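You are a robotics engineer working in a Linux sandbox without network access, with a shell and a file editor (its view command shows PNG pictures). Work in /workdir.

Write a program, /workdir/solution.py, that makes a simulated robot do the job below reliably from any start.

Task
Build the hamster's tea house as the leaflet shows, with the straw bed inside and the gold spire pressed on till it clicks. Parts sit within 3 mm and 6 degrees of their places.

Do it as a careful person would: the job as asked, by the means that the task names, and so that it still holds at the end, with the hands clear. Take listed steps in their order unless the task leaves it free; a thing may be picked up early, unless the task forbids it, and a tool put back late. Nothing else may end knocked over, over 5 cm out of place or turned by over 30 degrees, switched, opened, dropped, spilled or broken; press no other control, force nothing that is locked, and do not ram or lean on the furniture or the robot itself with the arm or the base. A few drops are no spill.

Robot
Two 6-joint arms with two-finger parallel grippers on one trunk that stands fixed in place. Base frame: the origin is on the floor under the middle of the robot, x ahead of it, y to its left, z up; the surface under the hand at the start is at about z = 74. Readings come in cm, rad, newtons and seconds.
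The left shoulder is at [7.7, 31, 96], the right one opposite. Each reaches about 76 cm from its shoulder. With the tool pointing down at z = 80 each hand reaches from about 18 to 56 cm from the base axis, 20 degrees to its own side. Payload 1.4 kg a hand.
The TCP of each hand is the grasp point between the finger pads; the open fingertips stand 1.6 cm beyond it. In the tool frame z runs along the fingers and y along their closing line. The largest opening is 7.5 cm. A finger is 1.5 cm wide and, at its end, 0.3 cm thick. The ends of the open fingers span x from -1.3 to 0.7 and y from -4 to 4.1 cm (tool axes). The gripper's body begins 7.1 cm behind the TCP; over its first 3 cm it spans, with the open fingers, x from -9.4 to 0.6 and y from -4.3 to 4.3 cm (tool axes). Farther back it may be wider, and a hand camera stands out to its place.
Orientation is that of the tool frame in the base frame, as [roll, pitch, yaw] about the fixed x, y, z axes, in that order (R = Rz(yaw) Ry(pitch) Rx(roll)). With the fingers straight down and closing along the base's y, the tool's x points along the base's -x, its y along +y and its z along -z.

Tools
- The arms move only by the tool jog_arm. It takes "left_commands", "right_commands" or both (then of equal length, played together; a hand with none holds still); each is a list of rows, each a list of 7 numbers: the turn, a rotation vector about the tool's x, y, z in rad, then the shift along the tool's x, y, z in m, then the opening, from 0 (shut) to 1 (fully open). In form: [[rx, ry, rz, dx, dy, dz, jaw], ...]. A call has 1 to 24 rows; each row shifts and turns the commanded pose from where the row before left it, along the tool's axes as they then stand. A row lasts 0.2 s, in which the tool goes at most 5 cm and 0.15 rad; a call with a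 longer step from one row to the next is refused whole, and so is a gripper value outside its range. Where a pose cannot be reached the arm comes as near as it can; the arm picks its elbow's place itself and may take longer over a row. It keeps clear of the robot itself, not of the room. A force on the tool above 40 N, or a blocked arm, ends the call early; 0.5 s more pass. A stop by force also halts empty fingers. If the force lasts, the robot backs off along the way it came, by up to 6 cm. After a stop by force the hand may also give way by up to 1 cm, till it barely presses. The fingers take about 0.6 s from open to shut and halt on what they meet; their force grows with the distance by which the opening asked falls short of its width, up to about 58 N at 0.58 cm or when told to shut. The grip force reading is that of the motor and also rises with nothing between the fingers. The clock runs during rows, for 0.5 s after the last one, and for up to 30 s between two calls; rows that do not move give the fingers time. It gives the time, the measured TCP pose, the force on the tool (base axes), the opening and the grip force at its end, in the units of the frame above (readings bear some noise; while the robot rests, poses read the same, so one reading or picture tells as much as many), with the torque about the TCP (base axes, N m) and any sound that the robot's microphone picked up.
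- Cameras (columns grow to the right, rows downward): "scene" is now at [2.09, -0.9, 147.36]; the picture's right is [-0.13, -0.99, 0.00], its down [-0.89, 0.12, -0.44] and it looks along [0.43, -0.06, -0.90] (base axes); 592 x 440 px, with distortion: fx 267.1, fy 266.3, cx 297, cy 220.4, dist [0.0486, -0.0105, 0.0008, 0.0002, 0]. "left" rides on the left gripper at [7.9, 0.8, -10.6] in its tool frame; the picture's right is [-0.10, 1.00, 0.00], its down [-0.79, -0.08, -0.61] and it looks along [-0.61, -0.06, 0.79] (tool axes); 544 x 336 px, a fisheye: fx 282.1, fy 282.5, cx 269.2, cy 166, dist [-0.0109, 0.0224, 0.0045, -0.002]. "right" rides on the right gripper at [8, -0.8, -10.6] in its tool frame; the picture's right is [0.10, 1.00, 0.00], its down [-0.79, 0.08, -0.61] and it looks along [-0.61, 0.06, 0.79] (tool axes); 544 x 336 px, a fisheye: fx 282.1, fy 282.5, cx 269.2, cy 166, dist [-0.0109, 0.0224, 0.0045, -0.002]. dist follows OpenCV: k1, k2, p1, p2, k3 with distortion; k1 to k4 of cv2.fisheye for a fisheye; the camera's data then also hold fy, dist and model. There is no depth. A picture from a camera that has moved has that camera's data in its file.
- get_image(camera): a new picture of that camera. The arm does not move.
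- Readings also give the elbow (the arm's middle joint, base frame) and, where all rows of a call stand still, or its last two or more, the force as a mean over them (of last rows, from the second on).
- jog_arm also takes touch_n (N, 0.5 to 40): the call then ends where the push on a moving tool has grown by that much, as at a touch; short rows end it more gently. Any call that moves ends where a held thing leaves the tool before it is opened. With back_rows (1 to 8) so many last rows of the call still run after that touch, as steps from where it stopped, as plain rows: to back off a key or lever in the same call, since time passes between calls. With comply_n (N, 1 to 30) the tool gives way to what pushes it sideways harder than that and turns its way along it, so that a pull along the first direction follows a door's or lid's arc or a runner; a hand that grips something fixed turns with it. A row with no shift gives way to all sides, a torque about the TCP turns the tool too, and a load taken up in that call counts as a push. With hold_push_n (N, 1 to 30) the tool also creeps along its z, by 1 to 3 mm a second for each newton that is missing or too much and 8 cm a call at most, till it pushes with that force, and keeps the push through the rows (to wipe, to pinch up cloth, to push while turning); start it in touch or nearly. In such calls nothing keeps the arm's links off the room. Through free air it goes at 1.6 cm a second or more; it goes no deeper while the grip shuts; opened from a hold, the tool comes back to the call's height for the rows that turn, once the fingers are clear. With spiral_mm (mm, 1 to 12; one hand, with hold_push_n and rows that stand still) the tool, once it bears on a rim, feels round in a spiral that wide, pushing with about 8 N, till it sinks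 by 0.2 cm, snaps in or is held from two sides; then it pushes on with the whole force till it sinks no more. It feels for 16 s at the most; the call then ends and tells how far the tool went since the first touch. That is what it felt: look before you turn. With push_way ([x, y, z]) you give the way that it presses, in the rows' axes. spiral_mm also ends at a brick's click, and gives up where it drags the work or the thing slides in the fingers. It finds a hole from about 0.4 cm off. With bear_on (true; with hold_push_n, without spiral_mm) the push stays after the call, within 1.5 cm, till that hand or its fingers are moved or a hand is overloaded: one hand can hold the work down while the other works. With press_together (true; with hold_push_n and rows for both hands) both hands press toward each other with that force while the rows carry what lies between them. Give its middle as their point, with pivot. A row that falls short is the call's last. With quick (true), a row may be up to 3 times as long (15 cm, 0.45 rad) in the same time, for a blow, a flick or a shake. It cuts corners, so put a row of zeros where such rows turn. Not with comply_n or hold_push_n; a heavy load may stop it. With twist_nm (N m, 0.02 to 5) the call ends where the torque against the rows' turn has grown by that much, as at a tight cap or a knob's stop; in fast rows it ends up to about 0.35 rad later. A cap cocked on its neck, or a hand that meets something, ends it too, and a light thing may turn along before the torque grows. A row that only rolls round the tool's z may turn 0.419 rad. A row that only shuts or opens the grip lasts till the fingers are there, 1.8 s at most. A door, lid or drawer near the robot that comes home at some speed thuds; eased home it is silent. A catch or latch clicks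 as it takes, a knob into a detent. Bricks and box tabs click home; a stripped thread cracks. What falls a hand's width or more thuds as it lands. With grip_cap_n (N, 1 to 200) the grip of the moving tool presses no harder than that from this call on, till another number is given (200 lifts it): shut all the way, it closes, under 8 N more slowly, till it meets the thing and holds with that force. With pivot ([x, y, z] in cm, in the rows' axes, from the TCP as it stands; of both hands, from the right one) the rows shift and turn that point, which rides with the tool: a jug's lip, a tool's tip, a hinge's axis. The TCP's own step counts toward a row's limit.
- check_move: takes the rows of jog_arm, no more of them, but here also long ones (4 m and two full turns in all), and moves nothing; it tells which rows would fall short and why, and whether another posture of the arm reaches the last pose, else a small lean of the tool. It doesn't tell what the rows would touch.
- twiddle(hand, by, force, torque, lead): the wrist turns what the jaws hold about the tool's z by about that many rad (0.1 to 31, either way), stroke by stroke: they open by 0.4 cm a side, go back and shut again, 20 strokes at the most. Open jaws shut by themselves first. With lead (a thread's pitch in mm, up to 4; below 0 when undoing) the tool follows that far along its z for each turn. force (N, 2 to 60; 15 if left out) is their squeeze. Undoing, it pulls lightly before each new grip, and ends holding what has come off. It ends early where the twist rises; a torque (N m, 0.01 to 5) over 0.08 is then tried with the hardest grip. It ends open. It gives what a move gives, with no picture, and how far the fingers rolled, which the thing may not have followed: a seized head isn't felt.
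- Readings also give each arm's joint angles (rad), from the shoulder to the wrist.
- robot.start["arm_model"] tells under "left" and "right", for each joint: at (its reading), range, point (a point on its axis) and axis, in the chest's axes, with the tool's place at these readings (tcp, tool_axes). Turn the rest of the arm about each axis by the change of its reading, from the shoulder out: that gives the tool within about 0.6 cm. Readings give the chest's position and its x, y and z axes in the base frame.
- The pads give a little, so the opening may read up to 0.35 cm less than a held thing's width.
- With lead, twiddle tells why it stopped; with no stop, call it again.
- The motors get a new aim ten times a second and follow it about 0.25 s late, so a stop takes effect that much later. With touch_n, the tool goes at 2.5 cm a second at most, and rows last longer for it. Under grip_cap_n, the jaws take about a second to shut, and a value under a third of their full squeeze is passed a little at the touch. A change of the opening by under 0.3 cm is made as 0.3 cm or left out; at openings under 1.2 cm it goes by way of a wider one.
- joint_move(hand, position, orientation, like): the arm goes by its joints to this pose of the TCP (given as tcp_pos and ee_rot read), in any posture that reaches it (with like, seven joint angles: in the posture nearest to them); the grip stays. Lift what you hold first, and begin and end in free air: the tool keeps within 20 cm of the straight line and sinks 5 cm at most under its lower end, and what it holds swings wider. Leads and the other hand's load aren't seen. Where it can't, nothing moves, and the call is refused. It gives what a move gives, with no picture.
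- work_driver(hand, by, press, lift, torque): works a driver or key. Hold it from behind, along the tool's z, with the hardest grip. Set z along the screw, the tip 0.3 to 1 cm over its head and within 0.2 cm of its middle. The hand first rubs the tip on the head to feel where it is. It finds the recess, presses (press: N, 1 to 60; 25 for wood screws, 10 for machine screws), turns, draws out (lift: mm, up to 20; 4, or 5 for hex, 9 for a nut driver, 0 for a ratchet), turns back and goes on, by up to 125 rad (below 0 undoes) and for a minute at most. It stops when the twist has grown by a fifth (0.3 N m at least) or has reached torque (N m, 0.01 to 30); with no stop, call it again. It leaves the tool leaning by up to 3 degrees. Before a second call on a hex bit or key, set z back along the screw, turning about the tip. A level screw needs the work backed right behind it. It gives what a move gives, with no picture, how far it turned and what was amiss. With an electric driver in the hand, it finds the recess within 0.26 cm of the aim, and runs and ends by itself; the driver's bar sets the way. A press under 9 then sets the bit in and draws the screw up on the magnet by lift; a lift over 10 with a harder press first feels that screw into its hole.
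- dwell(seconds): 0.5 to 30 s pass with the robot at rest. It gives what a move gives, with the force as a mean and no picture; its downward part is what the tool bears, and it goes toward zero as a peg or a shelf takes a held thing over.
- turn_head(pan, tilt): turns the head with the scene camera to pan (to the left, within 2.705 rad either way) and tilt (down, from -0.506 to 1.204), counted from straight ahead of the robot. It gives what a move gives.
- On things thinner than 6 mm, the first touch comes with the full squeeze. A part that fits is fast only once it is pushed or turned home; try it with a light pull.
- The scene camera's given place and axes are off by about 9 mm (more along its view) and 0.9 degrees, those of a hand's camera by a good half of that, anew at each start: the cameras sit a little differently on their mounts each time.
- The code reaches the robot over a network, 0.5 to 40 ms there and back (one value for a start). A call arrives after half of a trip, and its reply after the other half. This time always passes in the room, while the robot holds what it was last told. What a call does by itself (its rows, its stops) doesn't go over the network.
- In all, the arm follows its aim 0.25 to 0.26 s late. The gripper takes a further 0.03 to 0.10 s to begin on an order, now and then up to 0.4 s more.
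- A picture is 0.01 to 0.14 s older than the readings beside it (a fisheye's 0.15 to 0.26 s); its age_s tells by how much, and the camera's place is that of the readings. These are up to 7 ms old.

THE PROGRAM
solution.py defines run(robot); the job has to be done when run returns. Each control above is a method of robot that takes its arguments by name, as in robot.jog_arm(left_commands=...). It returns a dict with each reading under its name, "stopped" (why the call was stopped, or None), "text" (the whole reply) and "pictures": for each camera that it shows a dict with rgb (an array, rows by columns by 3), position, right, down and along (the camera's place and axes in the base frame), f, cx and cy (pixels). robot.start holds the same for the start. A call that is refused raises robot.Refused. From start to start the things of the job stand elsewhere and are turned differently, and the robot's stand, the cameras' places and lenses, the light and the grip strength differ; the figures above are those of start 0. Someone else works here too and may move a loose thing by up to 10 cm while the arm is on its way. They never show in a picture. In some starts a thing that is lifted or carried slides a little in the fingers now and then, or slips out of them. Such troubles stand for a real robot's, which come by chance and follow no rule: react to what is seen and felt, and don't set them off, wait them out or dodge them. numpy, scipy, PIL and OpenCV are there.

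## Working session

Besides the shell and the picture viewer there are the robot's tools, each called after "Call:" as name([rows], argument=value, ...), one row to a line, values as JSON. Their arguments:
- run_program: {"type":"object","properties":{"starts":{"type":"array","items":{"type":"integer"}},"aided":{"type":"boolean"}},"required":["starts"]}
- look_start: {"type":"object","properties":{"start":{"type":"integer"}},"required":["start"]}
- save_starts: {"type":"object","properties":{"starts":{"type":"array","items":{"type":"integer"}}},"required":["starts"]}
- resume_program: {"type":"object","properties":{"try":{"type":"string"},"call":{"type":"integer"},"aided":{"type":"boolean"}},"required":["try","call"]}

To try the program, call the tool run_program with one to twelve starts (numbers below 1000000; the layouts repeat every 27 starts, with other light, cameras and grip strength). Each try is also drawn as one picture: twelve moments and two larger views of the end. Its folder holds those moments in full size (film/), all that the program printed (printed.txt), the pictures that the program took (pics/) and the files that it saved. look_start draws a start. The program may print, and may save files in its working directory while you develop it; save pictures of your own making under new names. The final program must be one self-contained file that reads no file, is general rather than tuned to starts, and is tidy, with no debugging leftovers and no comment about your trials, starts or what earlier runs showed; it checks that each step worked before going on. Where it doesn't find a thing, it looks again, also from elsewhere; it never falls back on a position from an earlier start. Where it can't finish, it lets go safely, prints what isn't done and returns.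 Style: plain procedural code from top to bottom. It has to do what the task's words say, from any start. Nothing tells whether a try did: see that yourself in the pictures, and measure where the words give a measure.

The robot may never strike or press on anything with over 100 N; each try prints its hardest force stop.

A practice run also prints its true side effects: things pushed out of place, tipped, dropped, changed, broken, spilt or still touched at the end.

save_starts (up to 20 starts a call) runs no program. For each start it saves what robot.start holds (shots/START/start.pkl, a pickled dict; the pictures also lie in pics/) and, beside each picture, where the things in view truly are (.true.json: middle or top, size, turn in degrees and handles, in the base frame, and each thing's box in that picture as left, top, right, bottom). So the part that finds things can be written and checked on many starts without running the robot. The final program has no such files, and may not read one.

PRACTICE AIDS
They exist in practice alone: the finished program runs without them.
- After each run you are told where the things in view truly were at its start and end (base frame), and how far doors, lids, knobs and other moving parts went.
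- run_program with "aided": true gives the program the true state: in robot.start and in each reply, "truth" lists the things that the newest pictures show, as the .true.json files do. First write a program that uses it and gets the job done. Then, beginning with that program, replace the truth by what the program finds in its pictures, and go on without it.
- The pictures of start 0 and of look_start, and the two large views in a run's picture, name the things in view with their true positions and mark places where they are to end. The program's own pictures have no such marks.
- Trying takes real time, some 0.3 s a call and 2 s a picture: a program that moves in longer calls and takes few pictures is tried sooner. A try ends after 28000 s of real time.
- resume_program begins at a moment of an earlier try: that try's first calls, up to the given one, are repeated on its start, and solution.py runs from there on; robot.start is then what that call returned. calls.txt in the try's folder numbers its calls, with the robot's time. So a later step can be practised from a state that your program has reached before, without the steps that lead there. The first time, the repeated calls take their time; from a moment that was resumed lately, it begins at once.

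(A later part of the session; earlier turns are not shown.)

```bash
cd /workdir && cat src/p2_vis.py src/p3_kit.py
```

```text
# ---------------------------------------------------------------- solids and rays

ANY, GREEN, WOOD, RED, DARK, GREY, GOLD, STRAW, BROWN, MOSS, WHITE, HAND = range(12)


def box(x0, x1, y0, y1, z0, z1):
    return np.array([[x, y, z] for x in (x0, x1) for y in (y0, y1) for z in (z0, z1)], float)


def stack(*levels, at=(0, 0)):
    """Corners of a solid with rectangular sections (half x, half y, z)."""
    return np.array([[at[0] + i * a, at[1] + j * b, z] for a, b, z in levels for i in (-1, 1) for j in (-1, 1)], float)


def lathe(*levels, at=(0, 0), n=16):
    """Corners of a solid with round sections (radius, z)."""
    turn = (np.arange(n) + 0.5) * 2 * np.pi / n
    return np.array([[at[0] + r * np.cos(a), at[1] + r * np.sin(a), z] for r, z in levels for a in turn])


def shape(pieces):
    """Planes and edges of convex pieces (corners, colour); a colour may be given per axis."""
    planes, colours, edges, sides, first = [], [], [], [], 0
    for corners, colour in pieces:
        hull = ConvexHull(corners)
        eq = hull.equations
        face = np.argmax(np.abs(eq[:, None] - eq[None]).max(2) < 1e-4, axis=1)
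        own = eq[np.unique(face)]
        planes.append(own)
        colours.append(np.broadcast_to(colour, 3)[np.abs(own[:, :3]).argmax(1)])
        for i, near in enumerate(hull.neighbors):
            for k, j in enumerate(near):
                if face[i] < face[j]:
                    edges.append(np.delete(hull.simplices[i], k) + first)
                    sides.append([eq[i, :3], eq[j, :3]])
        first += len(corners)
    return dict(points=np.vstack([corners for corners, _ in pieces]), edges=np.array(edges), sides=np.array(sides),
                planes=planes, colours=colours, faces=np.vstack(planes), first=np.cumsum([0] + [len(p) for p in planes[:-1]]),
                lo=np.array([c.min(0) for c, _ in pieces]), hi=np.array([c.max(0) for c, _ in pieces]))


def outside(model, points):
    """How far at least each point lies outside a model."""
    beyond = points @ model['faces'][:, :3].T + model['faces'][:, 3]
    return np.maximum.reduceat(beyond, model['first'], axis=1).min(1)


def skin(model, spacing):
    """Points spread over a model's edges and faces."""
    points = [np.linspace(a, b, int(np.linalg.norm(b - a) / spacing) + 2) for a, b in model['points'][model['edges']]]
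    for lo, hi, planes in zip(model['lo'], model['hi'], model['planes']):
        grid = np.meshgrid(*[np.linspace(a, b, int((b - a) / spacing) + 2) for a, b in zip(lo, hi)])
        grid = np.stack(grid, -1).reshape(-1, 3)
        depth = (grid @ planes[:, :3].T + planes[:, 3]).max(1)
        points.append(grid[(depth < 1e-6) & (depth > -0.7 * spacing)])
    points = np.vstack(points)
    return points[np.unique(np.round(points / (0.6 * spacing)), axis=0, return_index=True)[1]]


def node(R=None, t=(0, 0, 0), model=None, parent=None):
    """A thing or a camera with its pose, in the board's frame or in its parent's."""
    return dict(R=np.eye(3) if R is None else np.array(R), t=np.array(t, float), model=model, parent=parent)


def world(thing):
    own = thing['R'], thing['t']
    return own if thing['parent'] is None else chain(world(thing['parent']), own)


def attach(thing, parent):
    """Makes a thing ride on another, or on none, without moving it."""
    thing['R'], thing['t'] = world(thing) if parent is None else chain(undo(world(parent)), world(thing))
    thing['parent'] = parent


def slab(eye, rays, lo, hi):
    """Which rays pass through which boxes."""
    with np.errstate(divide='ignore', invalid='ignore'):
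        a, b = (lo - eye)[None] / rays[:, None], (hi - eye)[None] / rays[:, None]
    return np.maximum(np.minimum(a, b).max(2), 0) <= np.maximum(a, b).min(2)


def cast(things, eye, rays):
    """Distance, colour, normal and thing's number of what each ray meets first."""
    far, colour = np.full(len(rays), 1e3), np.zeros(len(rays), int)
    normal, which = np.zeros((len(rays), 3)), np.full(len(rays), -1)
    for number, thing in enumerate(things):
        R, t = world(thing)
        m, e, d = thing['model'], (eye - t) @ R, rays @ R
        near = np.flatnonzero(slab(e, d, m['lo'].min(0)[None], m['hi'].max(0)[None])[:, 0])
        through = slab(e, d[near], m['lo'], m['hi'])
        for k in np.flatnonzero(through.any(0)):
            i, planes = near[through[:, k]], m['planes'][k]
            slope = d[i] @ planes[:, :3].T + 1e-12
            reach = -(planes[:, :3] @ e + planes[:, 3]) / slope
            enter = np.where(slope < 0, reach, -1e9)
            face, dist = enter.argmax(1), enter.max(1)
            hit = (dist > 0) & (dist <= np.where(slope > 0, reach, 1e9).min(1)) & (dist < far[i])
            i, face = i[hit], face[hit]
            far[i], colour[i], which[i] = dist[hit], m['colours'][k][face], number
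            normal[i] = planes[face, :3] @ R.T
    return far, colour, normal, which


# ---------------------------------------------------------------- cameras and colours

def bend(lens, angle):
    """Picture radius, in focal lengths, of a ray at this angle from the camera's axis."""
    k = lens['dist']
    if lens['model'] == 'fisheye':
        return angle * (1 + k[0] * angle ** 2 + k[1] * angle ** 4 + k[2] * angle ** 6 + k[3] * angle ** 8)
    r = np.tan(np.minimum(angle, 1.1))
    return r * (1 + k[0] * r ** 2 + k[1] * r ** 4)


def project(view, points):
    R, t = world(view)
    local, lens = (points - t) @ R, view['lens']
    r = np.hypot(local[..., 0], local[..., 1]) + 1e-9
    scale = bend(lens, np.minimum(np.arctan2(r, local[..., 2]), 1.5)) / r
    return local[..., :2] * scale[..., None] * [lens['f'], lens['fy']] + [lens['cx'], lens['cy']]


def rays_of(view, pixels):
    lens = view['lens']
    flat = (np.asarray(pixels, float) - [lens['cx'], lens['cy']]) / [lens['f'], lens['fy']]
    r = np.hypot(flat[..., 0], flat[..., 1]) + 1e-9
    table = np.linspace(0, 1.5 if lens['model'] == 'fisheye' else 1.1, 600)
    angle = np.interp(r, bend(lens, table), table)
    local = np.concatenate([flat * (np.sin(angle) / r)[..., None], np.cos(angle)[..., None]], -1)
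    return local @ world(view)[0].T


def inside(view, pixels, margin=3):
    rows, columns = view['rgb'].shape[:2]
    return ((pixels >= margin) & (pixels <= [columns - 1 - margin, rows - 1 - margin])).all(-1)


def lookup(image, pixels):
    pixels = pixels.astype(np.float32)
    return cv2.remap(image, pixels[..., 0], pixels[..., 1], cv2.INTER_LINEAR, borderMode=cv2.BORDER_REPLICATE)


def ramp(value, zero, one):
    return np.clip((value - zero) / (one - zero), 0, 1)


def colour_maps(rgb):
    """How well each pixel fits each of the kit's colours, from 0 to 1."""
    r, g, b = np.moveaxis(cv2.GaussianBlur(rgb, (0, 0), 0.7), 2, 0)
    warm, blue, light = np.log((r + 8) / (g + 8)), np.log((b + 8) / (g + 8)), np.maximum(r, g)
    maps = np.zeros((HAND + 1,) + r.shape, np.float32)
    maps[GREEN] = ramp(warm, -0.07, -0.18) * ramp(blue, -0.62, -0.45)
    maps[WOOD] = ramp(warm, -0.06, 0.03) * ramp(warm, 0.62, 0.42) * ramp(blue, -0.12, -0.25) * ramp(light, 35, 75)
    maps[RED] = ramp(warm, 0.5, 0.9)
    maps[DARK] = ramp(light, 100, 45) * (1 - maps[GREEN])
    maps[GREY] = ramp(np.abs(warm - 0.04), 0.25, 0.13) * ramp(np.abs(blue), 0.35, 0.2) * ramp(light, 190, 150)
    maps[GOLD] = ramp(-blue - warm, 0.4, 0.68) * np.maximum(ramp(warm, 0.1, 0.2), ramp(blue, -0.7, -1.05)) * ramp(warm, 0.8, 0.6)
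    maps[STRAW] = ramp(blue, -0.45, -0.65) * ramp(warm + 0.35 * blue, -0.04, -0.12) * ramp(warm, -0.25, -0.12)
    maps[BROWN] = ramp(warm, 0.3, 0.5) * ramp(warm, 1.2, 0.9)
    maps[MOSS] = ramp(warm, -0.15, -0.35) * ramp(blue, -0.35, -0.55)
    maps[WHITE] = ramp(blue, -0.22, -0.12) * ramp(light, 100, 140)
    maps[HAND] = ramp(light, 105, 70) * ramp(warm, -0.25, -0.1) * ramp(warm, 0.7, 0.5)
    return maps


# ---------------------------------------------------------------- fitting edges

def outline(view, things, wanted, spacing=4.0):
    """Points on the visible edges of the wanted things, with their normals in the picture and the colours beside them."""
    eye, parts = world(view)[1], []
    for number, thing in enumerate(things):
        if not any(thing is w for w in wanted):
            continue
        R, t = world(thing)
        m = thing['model']
        a, b = (m['points'][m['edges'][:, k]] @ R.T + t for k in (0, 1))
        facing = np.einsum('ekc,ec->ek', m['sides'] @ R.T, eye - a) > 0
        sharp = (m['sides'][:, 0] * m['sides'][:, 1]).sum(1) < 0.88
        seen = np.flatnonzero(facing.any(1) & (sharp | ~facing.all(1)))
        curve = project(view, a[seen, None] + (b - a)[seen, None] * np.linspace(0, 1, 5)[:, None])
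        length = np.linalg.norm(np.diff(curve, axis=1), axis=2).sum(1)
        count = np.where(length > 1.5, np.clip(np.round(length / spacing), 1, 60), 0).astype(int)
        edge = np.repeat(seen, count)
        share = (np.arange(count.sum()) - np.repeat(np.cumsum(count) - count, count) + 0.5) / np.repeat(count, count)
        parts.append((a[edge] + (b - a)[edge] * share[:, None], (b - a)[edge], np.full(len(edge), number), edge, share))
    point, along, number, edge, share = (np.concatenate(column) for column in zip(*parts))
    pixel = project(view, point)
    tangent = project(view, point + along * 1e-3) - pixel
    tangent /= np.linalg.norm(tangent, axis=1)[:, None] + 1e-12
    lines = dict(point=point, number=number, edge=edge, share=share, pixel=pixel, normal=tangent[:, ::-1] * [1, -1])
    lines = {key: value[inside(view, pixel, 4)] for key, value in lines.items()}
    steps = np.array([-0.4, 0.4, -1.8, 1.8, -4.5, 4.5])
    probes = lines['pixel'][:, None] + lines['normal'][:, None] * steps[:, None]
    far, colour, normal, which = cast(things, eye, rays_of(view, probes.reshape(-1, 2)))
    far, colour, which = (v.reshape(-1, 6) for v in (far, colour, which))
    normal = normal.reshape(-1, 6, 3)
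    depth = np.linalg.norm(lines['point'] - eye, axis=1)[:, None]
    own = (which[:, :2] == lines['number'][:, None]) & (np.abs(far[:, :2] - depth) < 0.25 + 0.01 * depth)
    differ = ((colour[:, 0] != colour[:, 1]) | ((normal[:, 0] * normal[:, 1]).sum(1) < 0.88)
              | (np.abs(far[:, 0] - far[:, 1]) > 0.5))
    keep = own.any(1) & (far[:, :2] > depth - 0.6).all(1) & differ & (colour[:, :2] == colour[:, 2:4]).all(1)
    keep &= (colour != HAND).all(1) | (own & (colour[:, :2] == HAND)).any(1)
    lines['colour'] = colour[:, :2]
    return {key: value[keep] for key, value in lines.items()}


def edge_scores(view, lines, reach):
    """For each line, how much each half-pixel step along it looks like its edge, and the edge's finer place there."""
    steps = np.arange(-2 * reach - 4, 2 * reach + 5) / 2
    normal = lines['normal'][:, None]
    pixels = lines['pixel'][:, None] + normal * steps[:, None]
    profile = sum(lookup(view['rgb'], pixels + normal[..., ::-1] * [k, -k]) for k in (-1, 0, 1)) / 3
    profile = gaussian_filter1d(profile, 1.0, axis=1)
    slope = np.linalg.norm(profile[:, 2:] - profile[:, :-2], axis=2)
    before, here, after = slope[:, 2:-4], slope[:, 3:-3], slope[:, 4:-2]
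    finer = steps[4:-4] + 0.25 * np.clip((before - after) / np.minimum(before - 2 * here + after, -1e-6), -1, 1)
    strength = ramp(here / (profile[:, 4:-4].max(2) + 25), 0.03, 0.16) * (here >= before) * (here > after)
    change = np.zeros_like(here)
    for colour in range(1, HAND + 1):
        for side, sign in ((0, 1), (1, -1)):
            i = np.flatnonzero(lines['colour'][:, side] == colour)
            if len(i):
                fits = lookup(view['maps'][colour], pixels[i])
                change[i] += sign * (fits[:, :-8] - fits[:, 8:])
    change[(lines['colour'] != ANY).all(1)] *= 0.65
    change[lines['colour'][:, 0] == lines['colour'][:, 1]] = 0.15
    return strength * np.clip(change, 0, 1) * inside(view, pixels[:, 4:-4], 2), finer


def leeway(shift, turn):
    """The spread of a pose that may be off by so many cm and degrees along each axis."""
    return np.diag(np.r_[np.broadcast_to(shift, 3), np.radians(np.broadcast_to(turn, 3))])


def loosen(thing, spread, pivot):
    """Lets a fit move a thing within a spread round a pivot, both given in its parent's frame."""
    thing['prior'], thing['step'] = (thing['R'], thing['t'], np.array(pivot, float), spread), np.zeros(6)
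    thing['cover'] = spread @ spread.T
    return thing


def set_step(thing, step):
    R, t, pivot, spread = thing['prior']
    move = spread @ step
    turn = rotm(move[3:])
    thing['step'], thing['R'], thing['t'] = step, turn @ R, pivot + turn @ (t - pivot) + move[:3]


def carries(carrier, thing):
    return thing is not None and (thing is carrier or carries(carrier, thing['parent']))


def line_slopes(view, things, lines, free):
    """How far each line's edge moves in the picture for a step of each free thing."""
    pull = np.stack([((project(view, lines['point'] + 1e-3 * axis) - lines['pixel']) * lines['normal']).sum(1)
                     for axis in np.eye(3)], 1) * 1e3
    blocks = []
    for mover in free:
        R, t = world(mover['parent'] or node())
        _, _, pivot, spread = mover['prior']
        sign = np.array([carries(mover, thing) for thing in things], float)[lines['number']] - carries(mover, view)
        lever = lines['point'] - t - R @ (pivot + spread[:3] @ mover['step'])
        blocks.append(sign[:, None] * np.hstack([pull @ R, np.cross(lever, pull) @ R]) @ spread)
    return np.hstack(blocks)


def gather(jobs, free, reach, spacing):
    """Edge evidence of all jobs (view, things in it, things to use)."""
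    found = []
    for job, (view, things, wanted) in enumerate(jobs):
        lines = outline(view, things, wanted, spacing)
        if len(lines['point']):
            lines['score'], lines['finer'] = edge_scores(view, lines, reach)
            lines['slopes'] = line_slopes(view, things, lines, free)
            lines['job'] = np.full(len(lines['point']), job)
            found.append(lines)
    return {key: np.concatenate([lines[key] for lines in found]) for key in found[0]} if found else None


def search(lines, start, reach):
    """The step that brings most lines onto edges, by narrowing random trials."""
    dice = np.random.default_rng(0)
    pick = dice.permutation(np.flatnonzero(lines['colour'][:, 0] != lines['colour'][:, 1]))[:500]
    if len(pick) < 6:
        return np.zeros_like(start)
    slopes, rows = lines['slopes'][pick], np.arange(len(pick))
    size = len(start)
    mean = np.zeros(size)
    cover = np.linalg.inv(np.eye(size) + slopes.T @ slopes / len(pick) / (0.45 * reach) ** 2)
    for blur in np.geomspace(max(reach / 5, 1.5), 1.0, 6):
        smooth = np.pad(gaussian_filter1d(lines['score'][pick], 2 * blur, axis=1, mode='constant'), ((0, 0), (1, 1)))
        smooth = np.minimum(smooth * 5 * blur, 1)
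        trials = mean + dice.standard_normal((900, size)) @ np.linalg.cholesky(cover + 1e-9 * np.eye(size)).T
        at = np.clip(np.round(2 * (trials @ slopes.T + reach)) + 1, 0, smooth.shape[1] - 1).astype(int)
        merit = smooth[rows, at].mean(1) - 0.004 * ((trials + start) ** 2).sum(1)
        best = trials[np.argsort(-merit)[:45]]
        mean, cover = best.mean(0), 1.2 * np.cov(best.T) + 0.03 * cover
    return mean


def settle(lines, start, step, widths):
    """Weighted least squares onto the nearest good edge of each line."""
    slopes, rows = lines['slopes'], np.arange(len(lines['slopes']))
    for width in widths:
        miss = lines['finer'] - (slopes @ step)[:, None]
        weight = lines['score'] / (1 + (miss / width) ** 2) ** 2
        best = weight.argmax(1)
        weight = weight[rows, best] / max(width, 0.8) ** 2
        firm = slopes.T @ (slopes * weight[:, None]) + np.eye(len(start))
        step = np.linalg.solve(firm, slopes.T @ (weight * lines['finer'][rows, best]) - start)
    lines['miss'] = lines['finer'][rows, best] - slopes @ step
    lines['weight'] = weight
    lines['met'] = (lines['score'][rows, best] > 0.2) & (np.abs(lines['miss']) < 1.2)
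    lines['clear'] = lines['colour'][:, 0] != lines['colour'][:, 1]
    return step, firm


def fit(jobs, free, reach=12, spacing=4.0):
    """Moves the free things till the models' edges lie on the pictures'. Gives the lines of the last round."""
    lines = None
    for span in [r for r in (reach, reach // 2) if r > 5] + [4, 3]:
        lines = gather(jobs, free, span, spacing if span < 5 else 1.5 * spacing)
        if lines is None:
            break
        start = np.concatenate([thing['step'] for thing in free])
        step = search(lines, start, span) if span > 5 else np.zeros_like(start)
        step, firm = settle(lines, start, step, (2.5, 2, 1.5, 1.5) if span > 3 else (1.2, 1.0, 0.8, 0.8))
        cover = np.linalg.inv(firm)
        for k, thing in enumerate(free):
            set_step(thing, (start + step)[6 * k:6 * k + 6])
            thing['cover'] = thing['prior'][3] @ cover[6 * k:6 * k + 6, 6 * k:6 * k + 6] @ thing['prior'][3].T
    return lines


# ---------------------------------------------------------------- the kit

SIGNS = (-1, 1)
MAT, TABLE_TOP, MAT_HEIGHT = (15.0, 39.0), -1.7, 75.7
POST_HOLDERS = [(11.8, 18 + 5.8 * k, 1.0) for k in range(4)]
PAPER_HOLDER, DOOR_HOLDER = (5.2, 30, 0), (-0.8, 21.5, 0)
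WINDOW_HOLDERS, RAIL_HOLDERS = [(-8.2, 22.5, 0), (-8.2, 33.5, 0)], [(-2.5, -32.5, 0), (-8, -32.5, 0)]
FRONT, MIDDLE, BACK, SIDE, VERANDA, DECK = -2.7, 1.5, 5.7, 5.4, -6.7, 1.2


def hole(half, z, at):
    return stack((half, half, z - 0.01), (half, half, z + 0.003), at=at), DARK


def board_model():
    """The mat with the floor's jig and the parts' holders."""
    pieces = [(box(-MAT[0], MAT[0], -MAT[1], MAT[1], TABLE_TOP, 0), GREEN)]
    slots = ([(at, 4.2, 0.24) for at in (PAPER_HOLDER, DOOR_HOLDER)] + [(at, 2.5, 0.24) for at in WINDOW_HOLDERS]
             + [(at, 2.3, 0.35) for at in RAIL_HOLDERS])
    for s in SIGNS:
        pieces += [(box(s * 7.76, s * 8.94, -2.4, 2.4, 0, 1), WOOD), (box(-2.4, 2.4, s * 7.66, s * 8.84, 0, 1), WOOD)]
        for (x, y, _), half, gap in slots:
            pieces.append((box(x + s * gap, x + s * (gap + 0.5), y - half, y + half, 0, 1.07), WOOD))
    for at in POST_HOLDERS:
        pieces += [(stack((1.3, 1.3, 0), (1.3, 1.3, 0.96), at=at), WOOD), hole(0.5, 0.96, at)]
    return shape(pieces)


def floor_model():
    pieces = [(box(-7.7, 7.7, -7.6, 7.6, 0, DECK), (DARK, DARK, WOOD))]
    for s in SIGNS:
        pieces += [hole(0.51, DECK, (x, s * SIDE)) for x in (FRONT, BACK)]
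        pieces += [hole(0.32, DECK, (VERANDA, s * y)) for y in (3.3, 6.7)]
        pieces += [(box(MIDDLE + s * 2.3, MIDDLE + s * 2.7, -3.3, 3.3, DECK, 1.5), WOOD),
                   (box(MIDDLE - 2.3, MIDDLE + 2.3, s * 2.9, s * 3.3, DECK, 1.5), WOOD)]
    return shape(pieces)


def post_model():
    """A post stands on its shoulder, at z = 0."""
    corner = np.vstack([box(0.23, 0.9, 0.23, 0.9, 0, 6.9), box(0.37, 0.9, 0.37, 0.9, 6.9, 7.2)[1::2]])
    return shape([(corner * [i, j, 1], RED) for i in SIGNS for j in SIGNS]
                 + [(stack((0.5, 0.5, 0), (0.5, 0.5, 6.9), (0.36, 0.36, 7.2)), (ANY, ANY, RED)),
                    (lathe((0.3, 7.2), (0.3, 8.05), (0.18, 8.2)), WOOD),
                    (stack((0.46, 0.46, 0), (0.46, 0.46, -0.8), (0.3, 0.3, -1)), WOOD)])


def wall_model(half):
    return shape([(box(-0.18, 0.18, -half, half, 0, 7.1), (WOOD, BROWN, BROWN))])


def rail_model():
    return shape([(box(-0.3, 0.3, -2.3, 2.3, 2.83, 3.6), RED), (box(-0.18, 0.18, -1.4, 1.4, 1.7, 2.1), RED)]
                 + [(stack((0.3, 0.3, 0), (0.3, 0.3, 2.83), at=(0, 1.7 * s)), RED) for s in SIGNS])


def wide_roof_model():
    return shape([(stack((6.9, 8.1, 0), (6.9, 8.1, 0.4), (5.4, 6.6, 1.2)), GREY),
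                  (stack((2, 2, 1.2), (2, 2, 2.6), (1.8, 1.8, 2.9)), WOOD)]
                 + [(lathe((0.36, 1.19), (0.36, 1.203), at=(4.2 * i, SIDE * j), n=8), DARK) for i in SIGNS for j in SIGNS])


def storey_model():
    walls = [(box(2.04, 2.5, -2.5, 2.5, 0, 3.6) @ rz(k * np.pi / 2), RED) for k in range(4)]
    panes = [(box(2.49, 2.51, s * 0.14, s * 1.57, 0.88, 2.72) @ rz(k * np.pi / 2), ANY) for k in range(4) for s in SIGNS]
    return shape(walls + panes)


def top_roof_model():
    return shape([(stack((1.8, 1.8, 0), (2, 2, 0.2), (2, 2, 0.8)), ANY),
                  (stack((4.2, 4.2, 0.8), (4.2, 4.2, 1.1), (1.08, 1.08, 2.8)), GREY),
                  (lathe((0.92, 2.8), (0.92, 4.2)), RED), (lathe((0.31, 4.2), (0.31, 4.95), (0.2, 5.1)), WOOD)])


def spire_model():
    return shape([(lathe((0.75, 0), (0.75, 1.15), (0.43, 2.16), (0.03, 3.2)), GOLD)])


def bed_model():
    return shape([(box(-1.73, 1.73, -2.8, 2.8, 0.22, 1.2), STRAW), (stack((2, 2.6, 0), (2.2, 2.8, 0.22)), ANY)]
                 + [(box(1.73 * s, 2.22 * s, -2.8, 2.8, 0.22, 1.2), MOSS) for s in SIGNS])


def holds_of(grips):
    """All ways for the tool to point at the grips: its turns in the part's frame, with each grip's point, width and dislike."""
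    holds = []
    for point, axis, width, dislike in grips:
        for closing in (axis, -axis):
            for angle in np.radians(np.arange(0, 360, 7.5)):
                along = rotm(closing * angle) @ (X if axis[2] else -Z)
                holds.append((np.array([np.cross(closing, along), closing, along]).T, point, width, dislike))
    return [np.array(column, float) for column in zip(*holds)]


def kind(name, model, colour, turns, bites, grips, rests, holders=(), entry=0.0, rocks=0.0, pins=0.0):
    """A sort of part, which looks alike in so many turns about its z and meets a seat first at its own height `entry`.
    A grip is a point, a closing axis, a width and a dislike; the fingertips reach beyond the point by one of the bites.
    A rest is a way to lie on the table, with its number of like turns. Holders are seats where it can wait.
    Let go at a tilt of up to `rocks`, it settles upright. Beside its seat's mouth, `pins` may stand this high."""
    lo, hi = model['lo'].min(0), model['hi'].max(0)
    return dict(name=name, model=model, colour=colour, turns=turns, bites=bites, holds=holds_of(grips), rests=rests,
                holders=[(np.eye(3), np.array(at, float)) for at in holders], entry=entry * Z, rocks=rocks, pins=pins,
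                skin=skin(model, 0.8), sole=skin(model, np.linalg.norm(hi - lo) / 28),
                middle=(lo + hi) / 2, radius=np.linalg.norm(hi - lo) / 2, span=hi[:2].max())


def wall_kind(half):
    grips = [((0, y, 6.2), X, 0.36, abs(y) / 5) for y in np.linspace(1.7 - half, half - 1.7, 5)]
    return kind('wall', wall_model(half), WOOD, 2, (1.2,), grips, [(LYING, 1)],
                [PAPER_HOLDER, DOOR_HOLDER] + WINDOW_HOLDERS, pins=1.0)


UPRIGHT, LYING = np.eye(3), ry(np.pi / 2)
POST_HOLES = [(BACK, -SIDE, DECK), (FRONT, -SIDE, DECK), (BACK, SIDE, DECK), (FRONT, SIDE, DECK)]
BED = kind('bed', bed_model(), STRAW, 2, (0.45, 0.3, 0.15),
           [((0, y, 1.0), X, 4.4, abs(y) / 2) for y in (0, -1.1, 1.1, -2, 2)]
           + [((x, 0, 1.0), Y, 5.6, abs(x) / 2) for x in (0, -0.8, 0.8, -1.5, 1.5)], [(UPRIGHT, 2)])
POST = kind('post', post_model(), RED, 4, (1.5, 0.6), [((0, 0, 5.4), axis, 1.8, 0) for axis in (X, Y)], [(LYING, 1)],
            POST_HOLDERS + POST_HOLES, entry=-1.0)
LONG_WALL, SHORT_WALL = wall_kind(4.85), wall_kind(3.65)
RAIL = kind('railing', rail_model(), RED, 2, (1.0, 0.6), [((0, 0, 3.2), X, 0.6, 0), ((0, 0, 3.2), Y, 4.6, 2)], [(LYING, 1)],
            RAIL_HOLDERS)
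WIDE_ROOF = kind('wide roof', wide_roof_model(), GREY, 2, (0.7, 0.5, 0.3), [((0, 0, 2.3), axis, 4.0, 0) for axis in (X, Y)],
                 [(UPRIGHT, 2)], entry=0.65)
STOREY = kind('storey', storey_model(), RED, 4, (1.2, 0.6), [((0, 0, 2.2), axis, 5.0, 0) for axis in (X, Y)],
              [(UPRIGHT, 4), (LYING, 1)], rocks=0.26)
TOP_ROOF = kind('pointed roof', top_roof_model(), GREY, 4, (0.6, 0.45, 0.3),
                [((0, 0, 3.7), rz(k * np.pi / 8)[0], 1.8, 0) for k in range(8)], [(UPRIGHT, 4)])
SPIRE = kind('spire', spire_model(), GOLD, 12, (0.55, 0.4, 0.25),
             [((0, 0, 0.9), rz(k * np.pi / 6)[1], 1.5, 0) for k in range(6)],
             [(UPRIGHT, 12), (ry(1.88), 1), (LYING, 1)], rocks=0.26)

TABLE = shape([(box(-19, 62, -70, 60, -5, TABLE_TOP), ANY)])
ROOM_WALL = shape([(box(-80, 80, -90, -67, -2, 90), ANY)])
LEAFLET = shape([(np.array([[x + k, y, z] for y in (-21.2, 21.2) for x, z in ((0, 0), (15.1, 26)) for k in (0, 0.3)]), WHITE)])
HOUSE = shape([(box(FRONT - 1, BACK + 1, -SIDE - 1, SIDE + 1, 0, 18), ANY), (box(-7, MIDDLE + 6.9, -8.1, 8.1, 0, 9), ANY)])
# The trunk and the head's mast in the robot's frame, with the margin that the arms keep from them.
TRUNK = shape([(box(-30, 17.7, -43, 43, 50, 91.5), ANY), (box(-30, 6, -7, 7, 50, 150), ANY)])


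def leaflet_space(half):
    """The space that the leaning leaflet and its stand take up."""
    return shape([(np.array([[x, y, z] for y in (-half, half) for x, z in ((-0.6, 0), (14.5, 27), (25, 27), (25, 0))]), ANY)])


def finger_model(*levels, side):
    """A finger from sections (front x, back x, thickness, z) in the tool's frame, with the jaws shut."""
    sections = [[[x, 0, z], [back, 0, z], [x, side * thick, z], [back, side * thick / 2, z]] for x, back, thick, z in levels]
    return shape([(np.array(a + b), HAND) for a, b in zip(sections, sections[1:])])


FINGER_END = 1.55
FINGERS = [finger_model((0.58, -0.68, 0.27, FINGER_END), (0.74, -2.8, 0.63, -1.41), (1.05, -5.1, 1.82, -5.1), side=s)
           for s in SIGNS]
KNUCKLES = [finger_model((1, -7, 1.9, -5.1), (1, -9.2, 2.3, -5.8), (1, -9.2, 2.3, -6.7), side=s) for s in SIGNS]
WEB = finger_model((-1, -2.1, 0.8, -0.1), (-2, -3.7, 1.4, -1.8), (-3, -5.4, 2, -3), (-4, -9.3, 2.6, -4.5), (-4, -9.3, 2.6, -5.5), side=1)
PALM = shape([(box(-9.3, 0.6, -4.3, 4.3, -8.7, -6.7), HAND), (lathe((3, -8.7), (3, -19), at=(-4.4, 0), n=8), HAND)])
FINGER_SKIN = np.vstack([skin(FINGERS[1], 0.5), skin(KNUCKLES[1], 1.2), skin(WEB, 0.9)])
PALM_SKIN = skin(PALM, 1.5)
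```

```bash
cd /workdir && cat src/p4_arm.py src/dev.py
```

```text
# ---------------------------------------------------------------- where the hands truly are

FRICTION = np.array([10, 24, 19, 18, 16, 16]) * 1e-3  # how far a joint trails its command
# An arm's faults: joint offsets, the place of its foot, the tool's turn and shift, and the sag of four joints.
FAULTS = np.r_[[0.04] * 6, [1.5] * 3, [0.01] * 3, [0.3] * 3, [0.015] * 4]
DRIFT = np.r_[[0.003] * 6, [0.04] * 3, [0.002] * 3, [0.03] * 3, [0] * 4]


class Trouble(Exception):
    """A step has not worked."""


def read_pose(reply, name):
    return Rotation.from_euler('xyz', reply[name + '_ee_rot']).as_matrix(), np.array(reply[name + '_tcp_pos'], float)


def camera_pose(picture):
    axes = np.array([picture['right'], picture['down'], picture['along']]).T
    return Rotation.from_matrix(axes).as_matrix(), np.array(picture['position'], float)


def new_arm(start, name, side):
    foot = np.array([6, 30 * side, 96.0])
    R, t = read_pose(start, name)
    q = inverse(R, t - foot)[0]
    tool = node()
    return dict(name=name, side=side, foot=foot, q=q, aim=(R, t - foot), push=np.zeros(6), jaw=1.0, held=None,
                width=0.0, lag=np.array([FRICTION, FRICTION]), stick=1.3 * np.array([FRICTION, FRICTION]),
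                fault=np.zeros(19), doubt=np.diag(FAULTS ** 2), tool=tool, seen_at=q, barred=[],
                eye=node(*chain(undo((R, t)), camera_pose(start['pictures'][name])), parent=tool),
                fingers=[node(model=m, parent=tool) for m in FINGERS],
                body=[node(model=m, parent=tool) for m in KNUCKLES + [PALM]])


def other(arm):
    return S['arms'][arm is S['arms'][0]]


def free_arms():
    return [arm for arm in S['arms'] if arm['held'] is None]


def bending(q, fault):
    _, lean, elbow, wrist, swing, _ = q.T
    fore, pitch, none = np.sin(lean + elbow - CRANK), lean + elbow + wrist, 0 * lean
    levers = [none, np.sin(lean) + 0.7 * fore, fore, np.sin(pitch), np.sin(swing) * np.cos(pitch), none]
    return fault[:6] + np.array(levers).T * [0, *fault[15:], 0]


def tool_pose(arm, q, fault=None):
    """The tool's pose in the board's frame at these joint readings."""
    fault = arm['fault'] if fault is None else fault
    R, t = forward(q + bending(q, fault))
    return R @ rotm(fault[9:12]), arm['foot'] + fault[6:9] + t + R @ fault[12:15]


def joints_for(arm, pose):
    """The joint readings that put the tool in a pose, and the room (about cm) that is left to the arm's limits."""
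    fault = arm['fault']
    R = pose[0] @ rotm(-fault[9:12])
    bent, stretch = inverse(R, pose[1] - R @ fault[12:15] - arm['foot'] - fault[6:9])
    q = bent - bending(bent - bending(bent, fault), fault)
    return q, np.minimum(stretch, 20 * np.minimum(q - Q_LOW, Q_HIGH - q).min(-1))


def difference(goal, pose, point=np.zeros(3)):
    """The shift of a point of the tool, and the turn, that lead from a pose to the goal."""
    return np.r_[goal[1] - pose[1] + (goal[0] - pose[0]) @ point, rotv(goal[0] @ pose[0].T)]


def uncertainty(arm):
    """How the tool's pose depends on the faults, the faults' covariance after the last moves, and the pose's."""
    q, fault = arm['q'], arm['fault']
    pose = tool_pose(arm, q)
    slopes = np.array([difference(tool_pose(arm, q, fault + 1e-4 * axis), pose) for axis in np.eye(19)]).T * 1e4
    doubt = arm['doubt'] + np.diag(DRIFT ** 2) * np.clip(np.abs(q - arm['seen_at']).max() * 5, 0.3, 1.5)
    return slopes, doubt, slopes @ doubt @ slopes.T


def learn(arm):
    """Takes the tool's pose, as just fitted to a picture, into the estimate of the arm's faults (a Kalman step)."""
    slopes, doubt, expected = uncertainty(arm)
    gain = doubt @ slopes.T @ np.linalg.inv(expected)
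    for _ in range(3):
        arm['fault'] = arm['fault'] + gain @ difference(world(arm['tool']), tool_pose(arm, arm['q']))
    arm['doubt'] = doubt - gain @ slopes @ doubt + gain @ arm['tool']['cover'] @ gain.T
    arm['seen_at'] = arm['q']


def take_readings(reply):
    S['reply'] = reply
    for arm in S['arms']:
        R, t = read_pose(reply, arm['name'])
        arm['q'] = inverse(R, t - arm['foot'])[0]
        arm['tool']['R'], arm['tool']['t'] = tool_pose(arm, arm['q'])
        arm['gap'] = reply[arm['name'] + '_finger_gap']
        for piece, side in zip(arm['fingers'] + arm['body'], SIGNS * 2):
            piece['t'] = side * arm['gap'] / 2 * Y


# ---------------------------------------------------------------- moving the arms

def holding(arm):
    return -0.45 < arm['gap'] - arm['width'] < 0.25 and arm['gap'] > 0.12


def anchor(arm):
    """Sets the commanded pose to where the arm is. After that it is known, as rows only ever add to it."""
    R, t = forward(arm['q'])
    try:
        take_readings(S['robot'].joint_move(hand=arm['name'], position=(t + arm['foot']).tolist(),
                                            orientation=Rotation.from_matrix(R).as_euler('xyz').tolist(),
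                                            like=list(S['reply'][arm['name'] + '_joint angles'])))
    except S['robot'].Refused:
        return
    arm['aim'], arm['push'] = (R, t), np.zeros(6)


def command(arm, targets, **options):
    """Sends joint targets, a row or more for each. Tells whether they were all played."""
    rows = []
    R0, t0 = arm['aim']
    for q in targets:
        R, t = forward(np.clip(q, Q_LOW, Q_HIGH))
        count = int(max(np.linalg.norm(rotv(R0.T @ R)) / 0.145, np.linalg.norm(t - t0) / 4.8)) + 1
        for left in range(count, 0, -1):  # the robot takes rows to four decimals
            turn, shift = np.round(rotv(R0.T @ R) / left, 4), np.round((t - t0) @ R0 / left / 100, 4)
            rows.append([*turn.tolist(), *shift.tolist(), float(arm['jaw'])])
            R0, t0 = R0 @ rotm(turn), t0 + R0 @ shift * 100
    for first in range(0, len(rows), 24):
        reply = S['robot'].jog_arm(**{arm['name'] + '_commands': rows[first:first + 24]}, **options)
        take_readings(reply)
        S['heard'] += str(reply.get('heard'))
        if reply['stopped'] or 'out of reach' in reply['text']:
            log('STOP', arm['name'], reply['stopped'], [l for l in reply['text'].split('\n') if 'reach' in l])  #D
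            arm['aim'] = forward(arm['q'])
            anchor(arm)
            break
    else:
        arm['aim'] = R0, t0
    if arm['held'] is not None and not holding(arm):
        raise Trouble('the %s has slipped from the fingers' % arm['held']['kind']['name'])
    return arm['aim'][1] is t0


def lag_for(arm, step):
    return np.sign(step) * np.where(step > 0, arm['lag'][1], arm['lag'][0])


def follow(arm, path):
    """Runs through a path of joint readings, each joint led by as much as it trails."""
    targets, last, lead, run_up = [], arm['q'], np.zeros(6), np.zeros(6)
    for q in path:
        step = q - last
        run_up = np.where(step * run_up > 0, run_up + step, step)
        lead = np.where(np.abs(run_up) > 2e-3, lag_for(arm, step), 0)
        targets.append(q + lead)
        last = q
    if not command(arm, targets + targets[-1:] * 2 + [path[-1]]):
        return False
    for j in np.flatnonzero(np.abs(run_up) > 0.03):
        way = int(run_up[j] > 0)
        trailed = (targets[-1][j] - arm['q'][j]) * np.sign(run_up[j])
        arm['lag'][way, j] += 0.4 * (np.clip(trailed, 0.3 * FRICTION[j], 1.7 * FRICTION[j]) - arm['lag'][way, j])
    arm['push'] = np.zeros(6)
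    log(arm['name'], 'follow', len(path), 'dq', ((arm['q'] - path[-1]) * 1e3).round(), 't', arm['tool']['t'].round(2))  #D
    return True


def rest(arm, rows=2):
    """Takes the strain off the joints, so that they stand still."""
    arm['push'] = np.zeros(6)
    return command(arm, [arm['q']] * rows)


def set_jaws(arm, opening, **options):
    arm['jaw'] = min(opening / 7.5, 1.0)
    arm['push'] = np.zeros(6)
    command(arm, [arm['q']] * (5 if opening else 11), **options)


def joint_slopes(arm, point):
    """How a point of the tool shifts, and how the tool turns, with each joint."""
    pose = tool_pose(arm, arm['q'])
    return np.array([difference(tool_pose(arm, arm['q'] + 1e-4 * axis), pose, point) for axis in np.eye(6)]).T * 1e4


def joint_step(arm, goal, point, slack):
    """The step of as few and as light joints as will bring a point of the tool within slack of the goal.
    Slack is sideways (cm), along the shoulder's arc (cm of height), in lean and in yaw (degrees)."""
    pose, slopes = tool_pose(arm, arm['q']), joint_slopes(arm, point)
    scale = np.diag([slack[0], slack[0], 0, *np.radians([slack[2], slack[2], slack[3]])])
    scale[:, 2] = slopes[:, 1] / slopes[2, 1] * slack[1]
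    slopes, miss = np.linalg.solve(scale, slopes), np.linalg.solve(scale, difference(goal, pose, point))
    step = np.zeros(6)
    if np.abs(miss).max() > 1:
        for joints in ([1], [3, 4], [3, 4, 5], [1, 3, 4, 5], [0, 1, 3, 4, 5], [1, 2, 3, 4, 5], [0, 1, 2, 3, 4, 5]):
            step[:] = 0
            step[joints] = np.linalg.lstsq(slopes[:, joints], miss, rcond=None)[0]
            if np.abs(miss - slopes @ step).max() < 0.75:
                break
        effect = np.abs(slopes * step).max(0)
        step[effect < min(0.4, effect.max())] = 0
    log('    miss', miss.round(1), 'step', (step * 1e3).round(), 'push', (arm['push'] * 1e3).round())  #D
    return step


def nudge(arm, step, hardest):
    """Commands a small step. A joint that friction has held back gets pushed a little harder each time."""
    way = np.sign(step)
    push = np.where(way == np.sign(arm['push']), np.abs(arm['push']) + 2e-3, 0.8 * np.abs(lag_for(arm, step)))
    arm['push'] = way * np.minimum(push, hardest * FRICTION)
    if not command(arm, [arm['q'] + step + arm['push']] * 2):
        raise Trouble('the arm was stopped')


def tap(arm, step):
    """Moves joints by a small step with a short pulse, which ends before a joint that breaks free can run on."""
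    before, way = arm['q'], np.sign(step)
    step = np.abs(step) * 0.014 / max(np.abs(step).max(), 0.014)
    sides = (way > 0).astype(int), np.arange(6)
    arm['push'] = np.zeros(6)
    if not command(arm, [before + way * (arm['stick'][sides] + step / 0.5), before]):
        raise Trouble('the arm was stopped')
    short = np.clip(step - way * (arm['q'] - before), -0.006, 0.006) * np.abs(way)
    arm['stick'][sides] = np.clip(arm['stick'][sides] + 0.8 * short, 0.5 * FRICTION, 3 * FRICTION)


def trim(arm, goal, point, slack, tries=12):
    """Brings a point of the tool to rest within slack of the goal, in free air."""
    arm['stick'][1, 1] = min(arm['stick'][1, 1], 1.8 * FRICTION[1])  # too hard a tap downward would strike what is below
    for _ in range(tries):
        step = joint_step(arm, goal, point, slack)
        if not step.any():
            return True
        if np.abs(step).max() < 0.03:
            tap(arm, step)
        elif not follow(arm, [arm['q'] + step * share for share in (0.4, 0.8, 1)]):
            raise Trouble('the arm was stopped')
    return False


# ---- development aids (never in the final file)
import time, pickle, io, base64, os, traceback
np.set_printoptions(precision=2, suppress=True, linewidth=200)
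DEV = dict(n=0, rec=[], t=0, t0=time.time(), cpu0=time.process_time(), out=None, snaps=True, dir='.')
def log(*a):
    if DEV['out'] is None: DEV['out'] = open(os.path.join(DEV['dir'], 'log.txt'), 'w')
    DEV['out'].write('[%d] ' % DEV['n'] + ' '.join('%.2f' % x if isinstance(x, (float, np.floating)) else str(x) for x in a) + '\n'); DEV['out'].flush()
def _names():
    out = {}
    for k, v in globals().items():
        if k.isupper() and k not in ('S', 'DEV'):
                out[k] = v
                if 'model' in v: out[k + '.model'] = v['model']
            elif isinstance(v, list) and v and isinstance(v[0], dict):
                for i, w in enumerate(v): out['%s.%d' % (k, i)] = w
    return out
def dumps(x):
    ids = {id(v): k for k, v in _names().items()}
    class P(pickle.Pickler):
        def persistent_id(s, o): return ids.get(id(o))
    b = io.BytesIO(); P(b).dump(x); return b.getvalue()
def loads(b):
    names = _names()
    class U(pickle.Unpickler):
        def persistent_load(s, k): return names[k]
    return U(io.BytesIO(b)).load()
def slim(r):
    r = {k: v for k, v in r.items() if k not in ('arm_model',)}
    r['pictures'] = {c: {k: v for k, v in p.items() if k != 'rgb'} for c, p in (r.get('pictures') or {}).items()}
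    return r
def checkpoint(label):
    log('=====', label, 'robot t', DEV['t'], 'real', time.time() - DEV['t0'], 'cpu', time.process_time() - DEV['cpu0'])
    if DEV['snaps']:
        st = {k: v for k, v in S.items() if k not in ('robot', 'views')}; st['reply'] = slim(st['reply'])
        open(os.path.join(DEV['dir'], 'ck_%04d.pkl' % DEV['n']), 'wb').write(dumps(st))
        flush()
def flush():
    if DEV.get('looks'): pickle.dump(DEV['looks'], open(os.path.join(DEV['dir'], 'looks.pkl'), 'wb'))
    if DEV['rec']: pickle.dump(DEV['rec'], open(os.path.join(DEV['dir'], 'rec.pkl'), 'wb'))
class Recorder:
    def __init__(s, robot):
        s.r = robot; s.start = robot.start; s.Refused = robot.Refused
        DEV['rec'].append((DEV['n'], 'start', {}, slim(robot.start)))
    def __getattr__(s, name):
        def call(**k):
            DEV['n'] += 1
            if time.time() - DEV['t0'] > DEV.get('limit', 3300): raise TimeoutError('dev limit')
            try: r = getattr(s.r, name)(**k)
            except s.Refused as e:
                DEV['rec'].append((DEV['n'], name, k, str(e))); log('REFUSED', name, e); raise
            DEV['rec'].append((DEV['n'], name, k, slim(r))); DEV['t'] = r.get('t', DEV['t'])
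            if r.get('truth'): DEV['truth'] = r['truth']
            return r
        return call
def overlay(view, lines, job=0, sc=2):
    im = cv2.resize(np.clip(view['rgb'], 0, 255).astype('u1')[..., ::-1], None, fx=sc, fy=sc, interpolation=cv2.INTER_CUBIC)
    if lines is not None:
        for i in np.flatnonzero(lines['job'] == job) if 'job' in lines else range(len(lines['pixel'])):
            p = (lines['pixel'][i] + .5) * sc - .5
            c = (255, 255, 0) if 'met' not in lines else (0, 255, 0) if lines['met'][i] else (255, 0, 255) if lines['clear'][i] else (255, 100, 0)
            cv2.circle(im, (int(round(p[0] * 16)), int(round(p[1] * 16))), 14, c, -1, cv2.LINE_AA, 4)
    return im[::-1, ::-1].copy() if view['lens']['model'] == 'fisheye' else im
def snap(views, lines, label=''):
    if DEV['snaps']:
        DEV.setdefault('looks', []).append((DEV['n'], [world(v) for v in views], [(t['kind']['name'] if 'kind' in t else '', *world(t), t['parent'] is not None) for t in sights()], dict(S['gain'])))
        for j, v in enumerate(views):
            cv2.imwrite(os.path.join(DEV['dir'], 'o_%04d_%s%d.jpg' % (DEV['n'], label, j)), overlay(v, lines, j), [1, 80])
def show(pose):
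    return 't %s r %s' % (pose[1].round(2), np.degrees(rotv(pose[0])).round(1))
```

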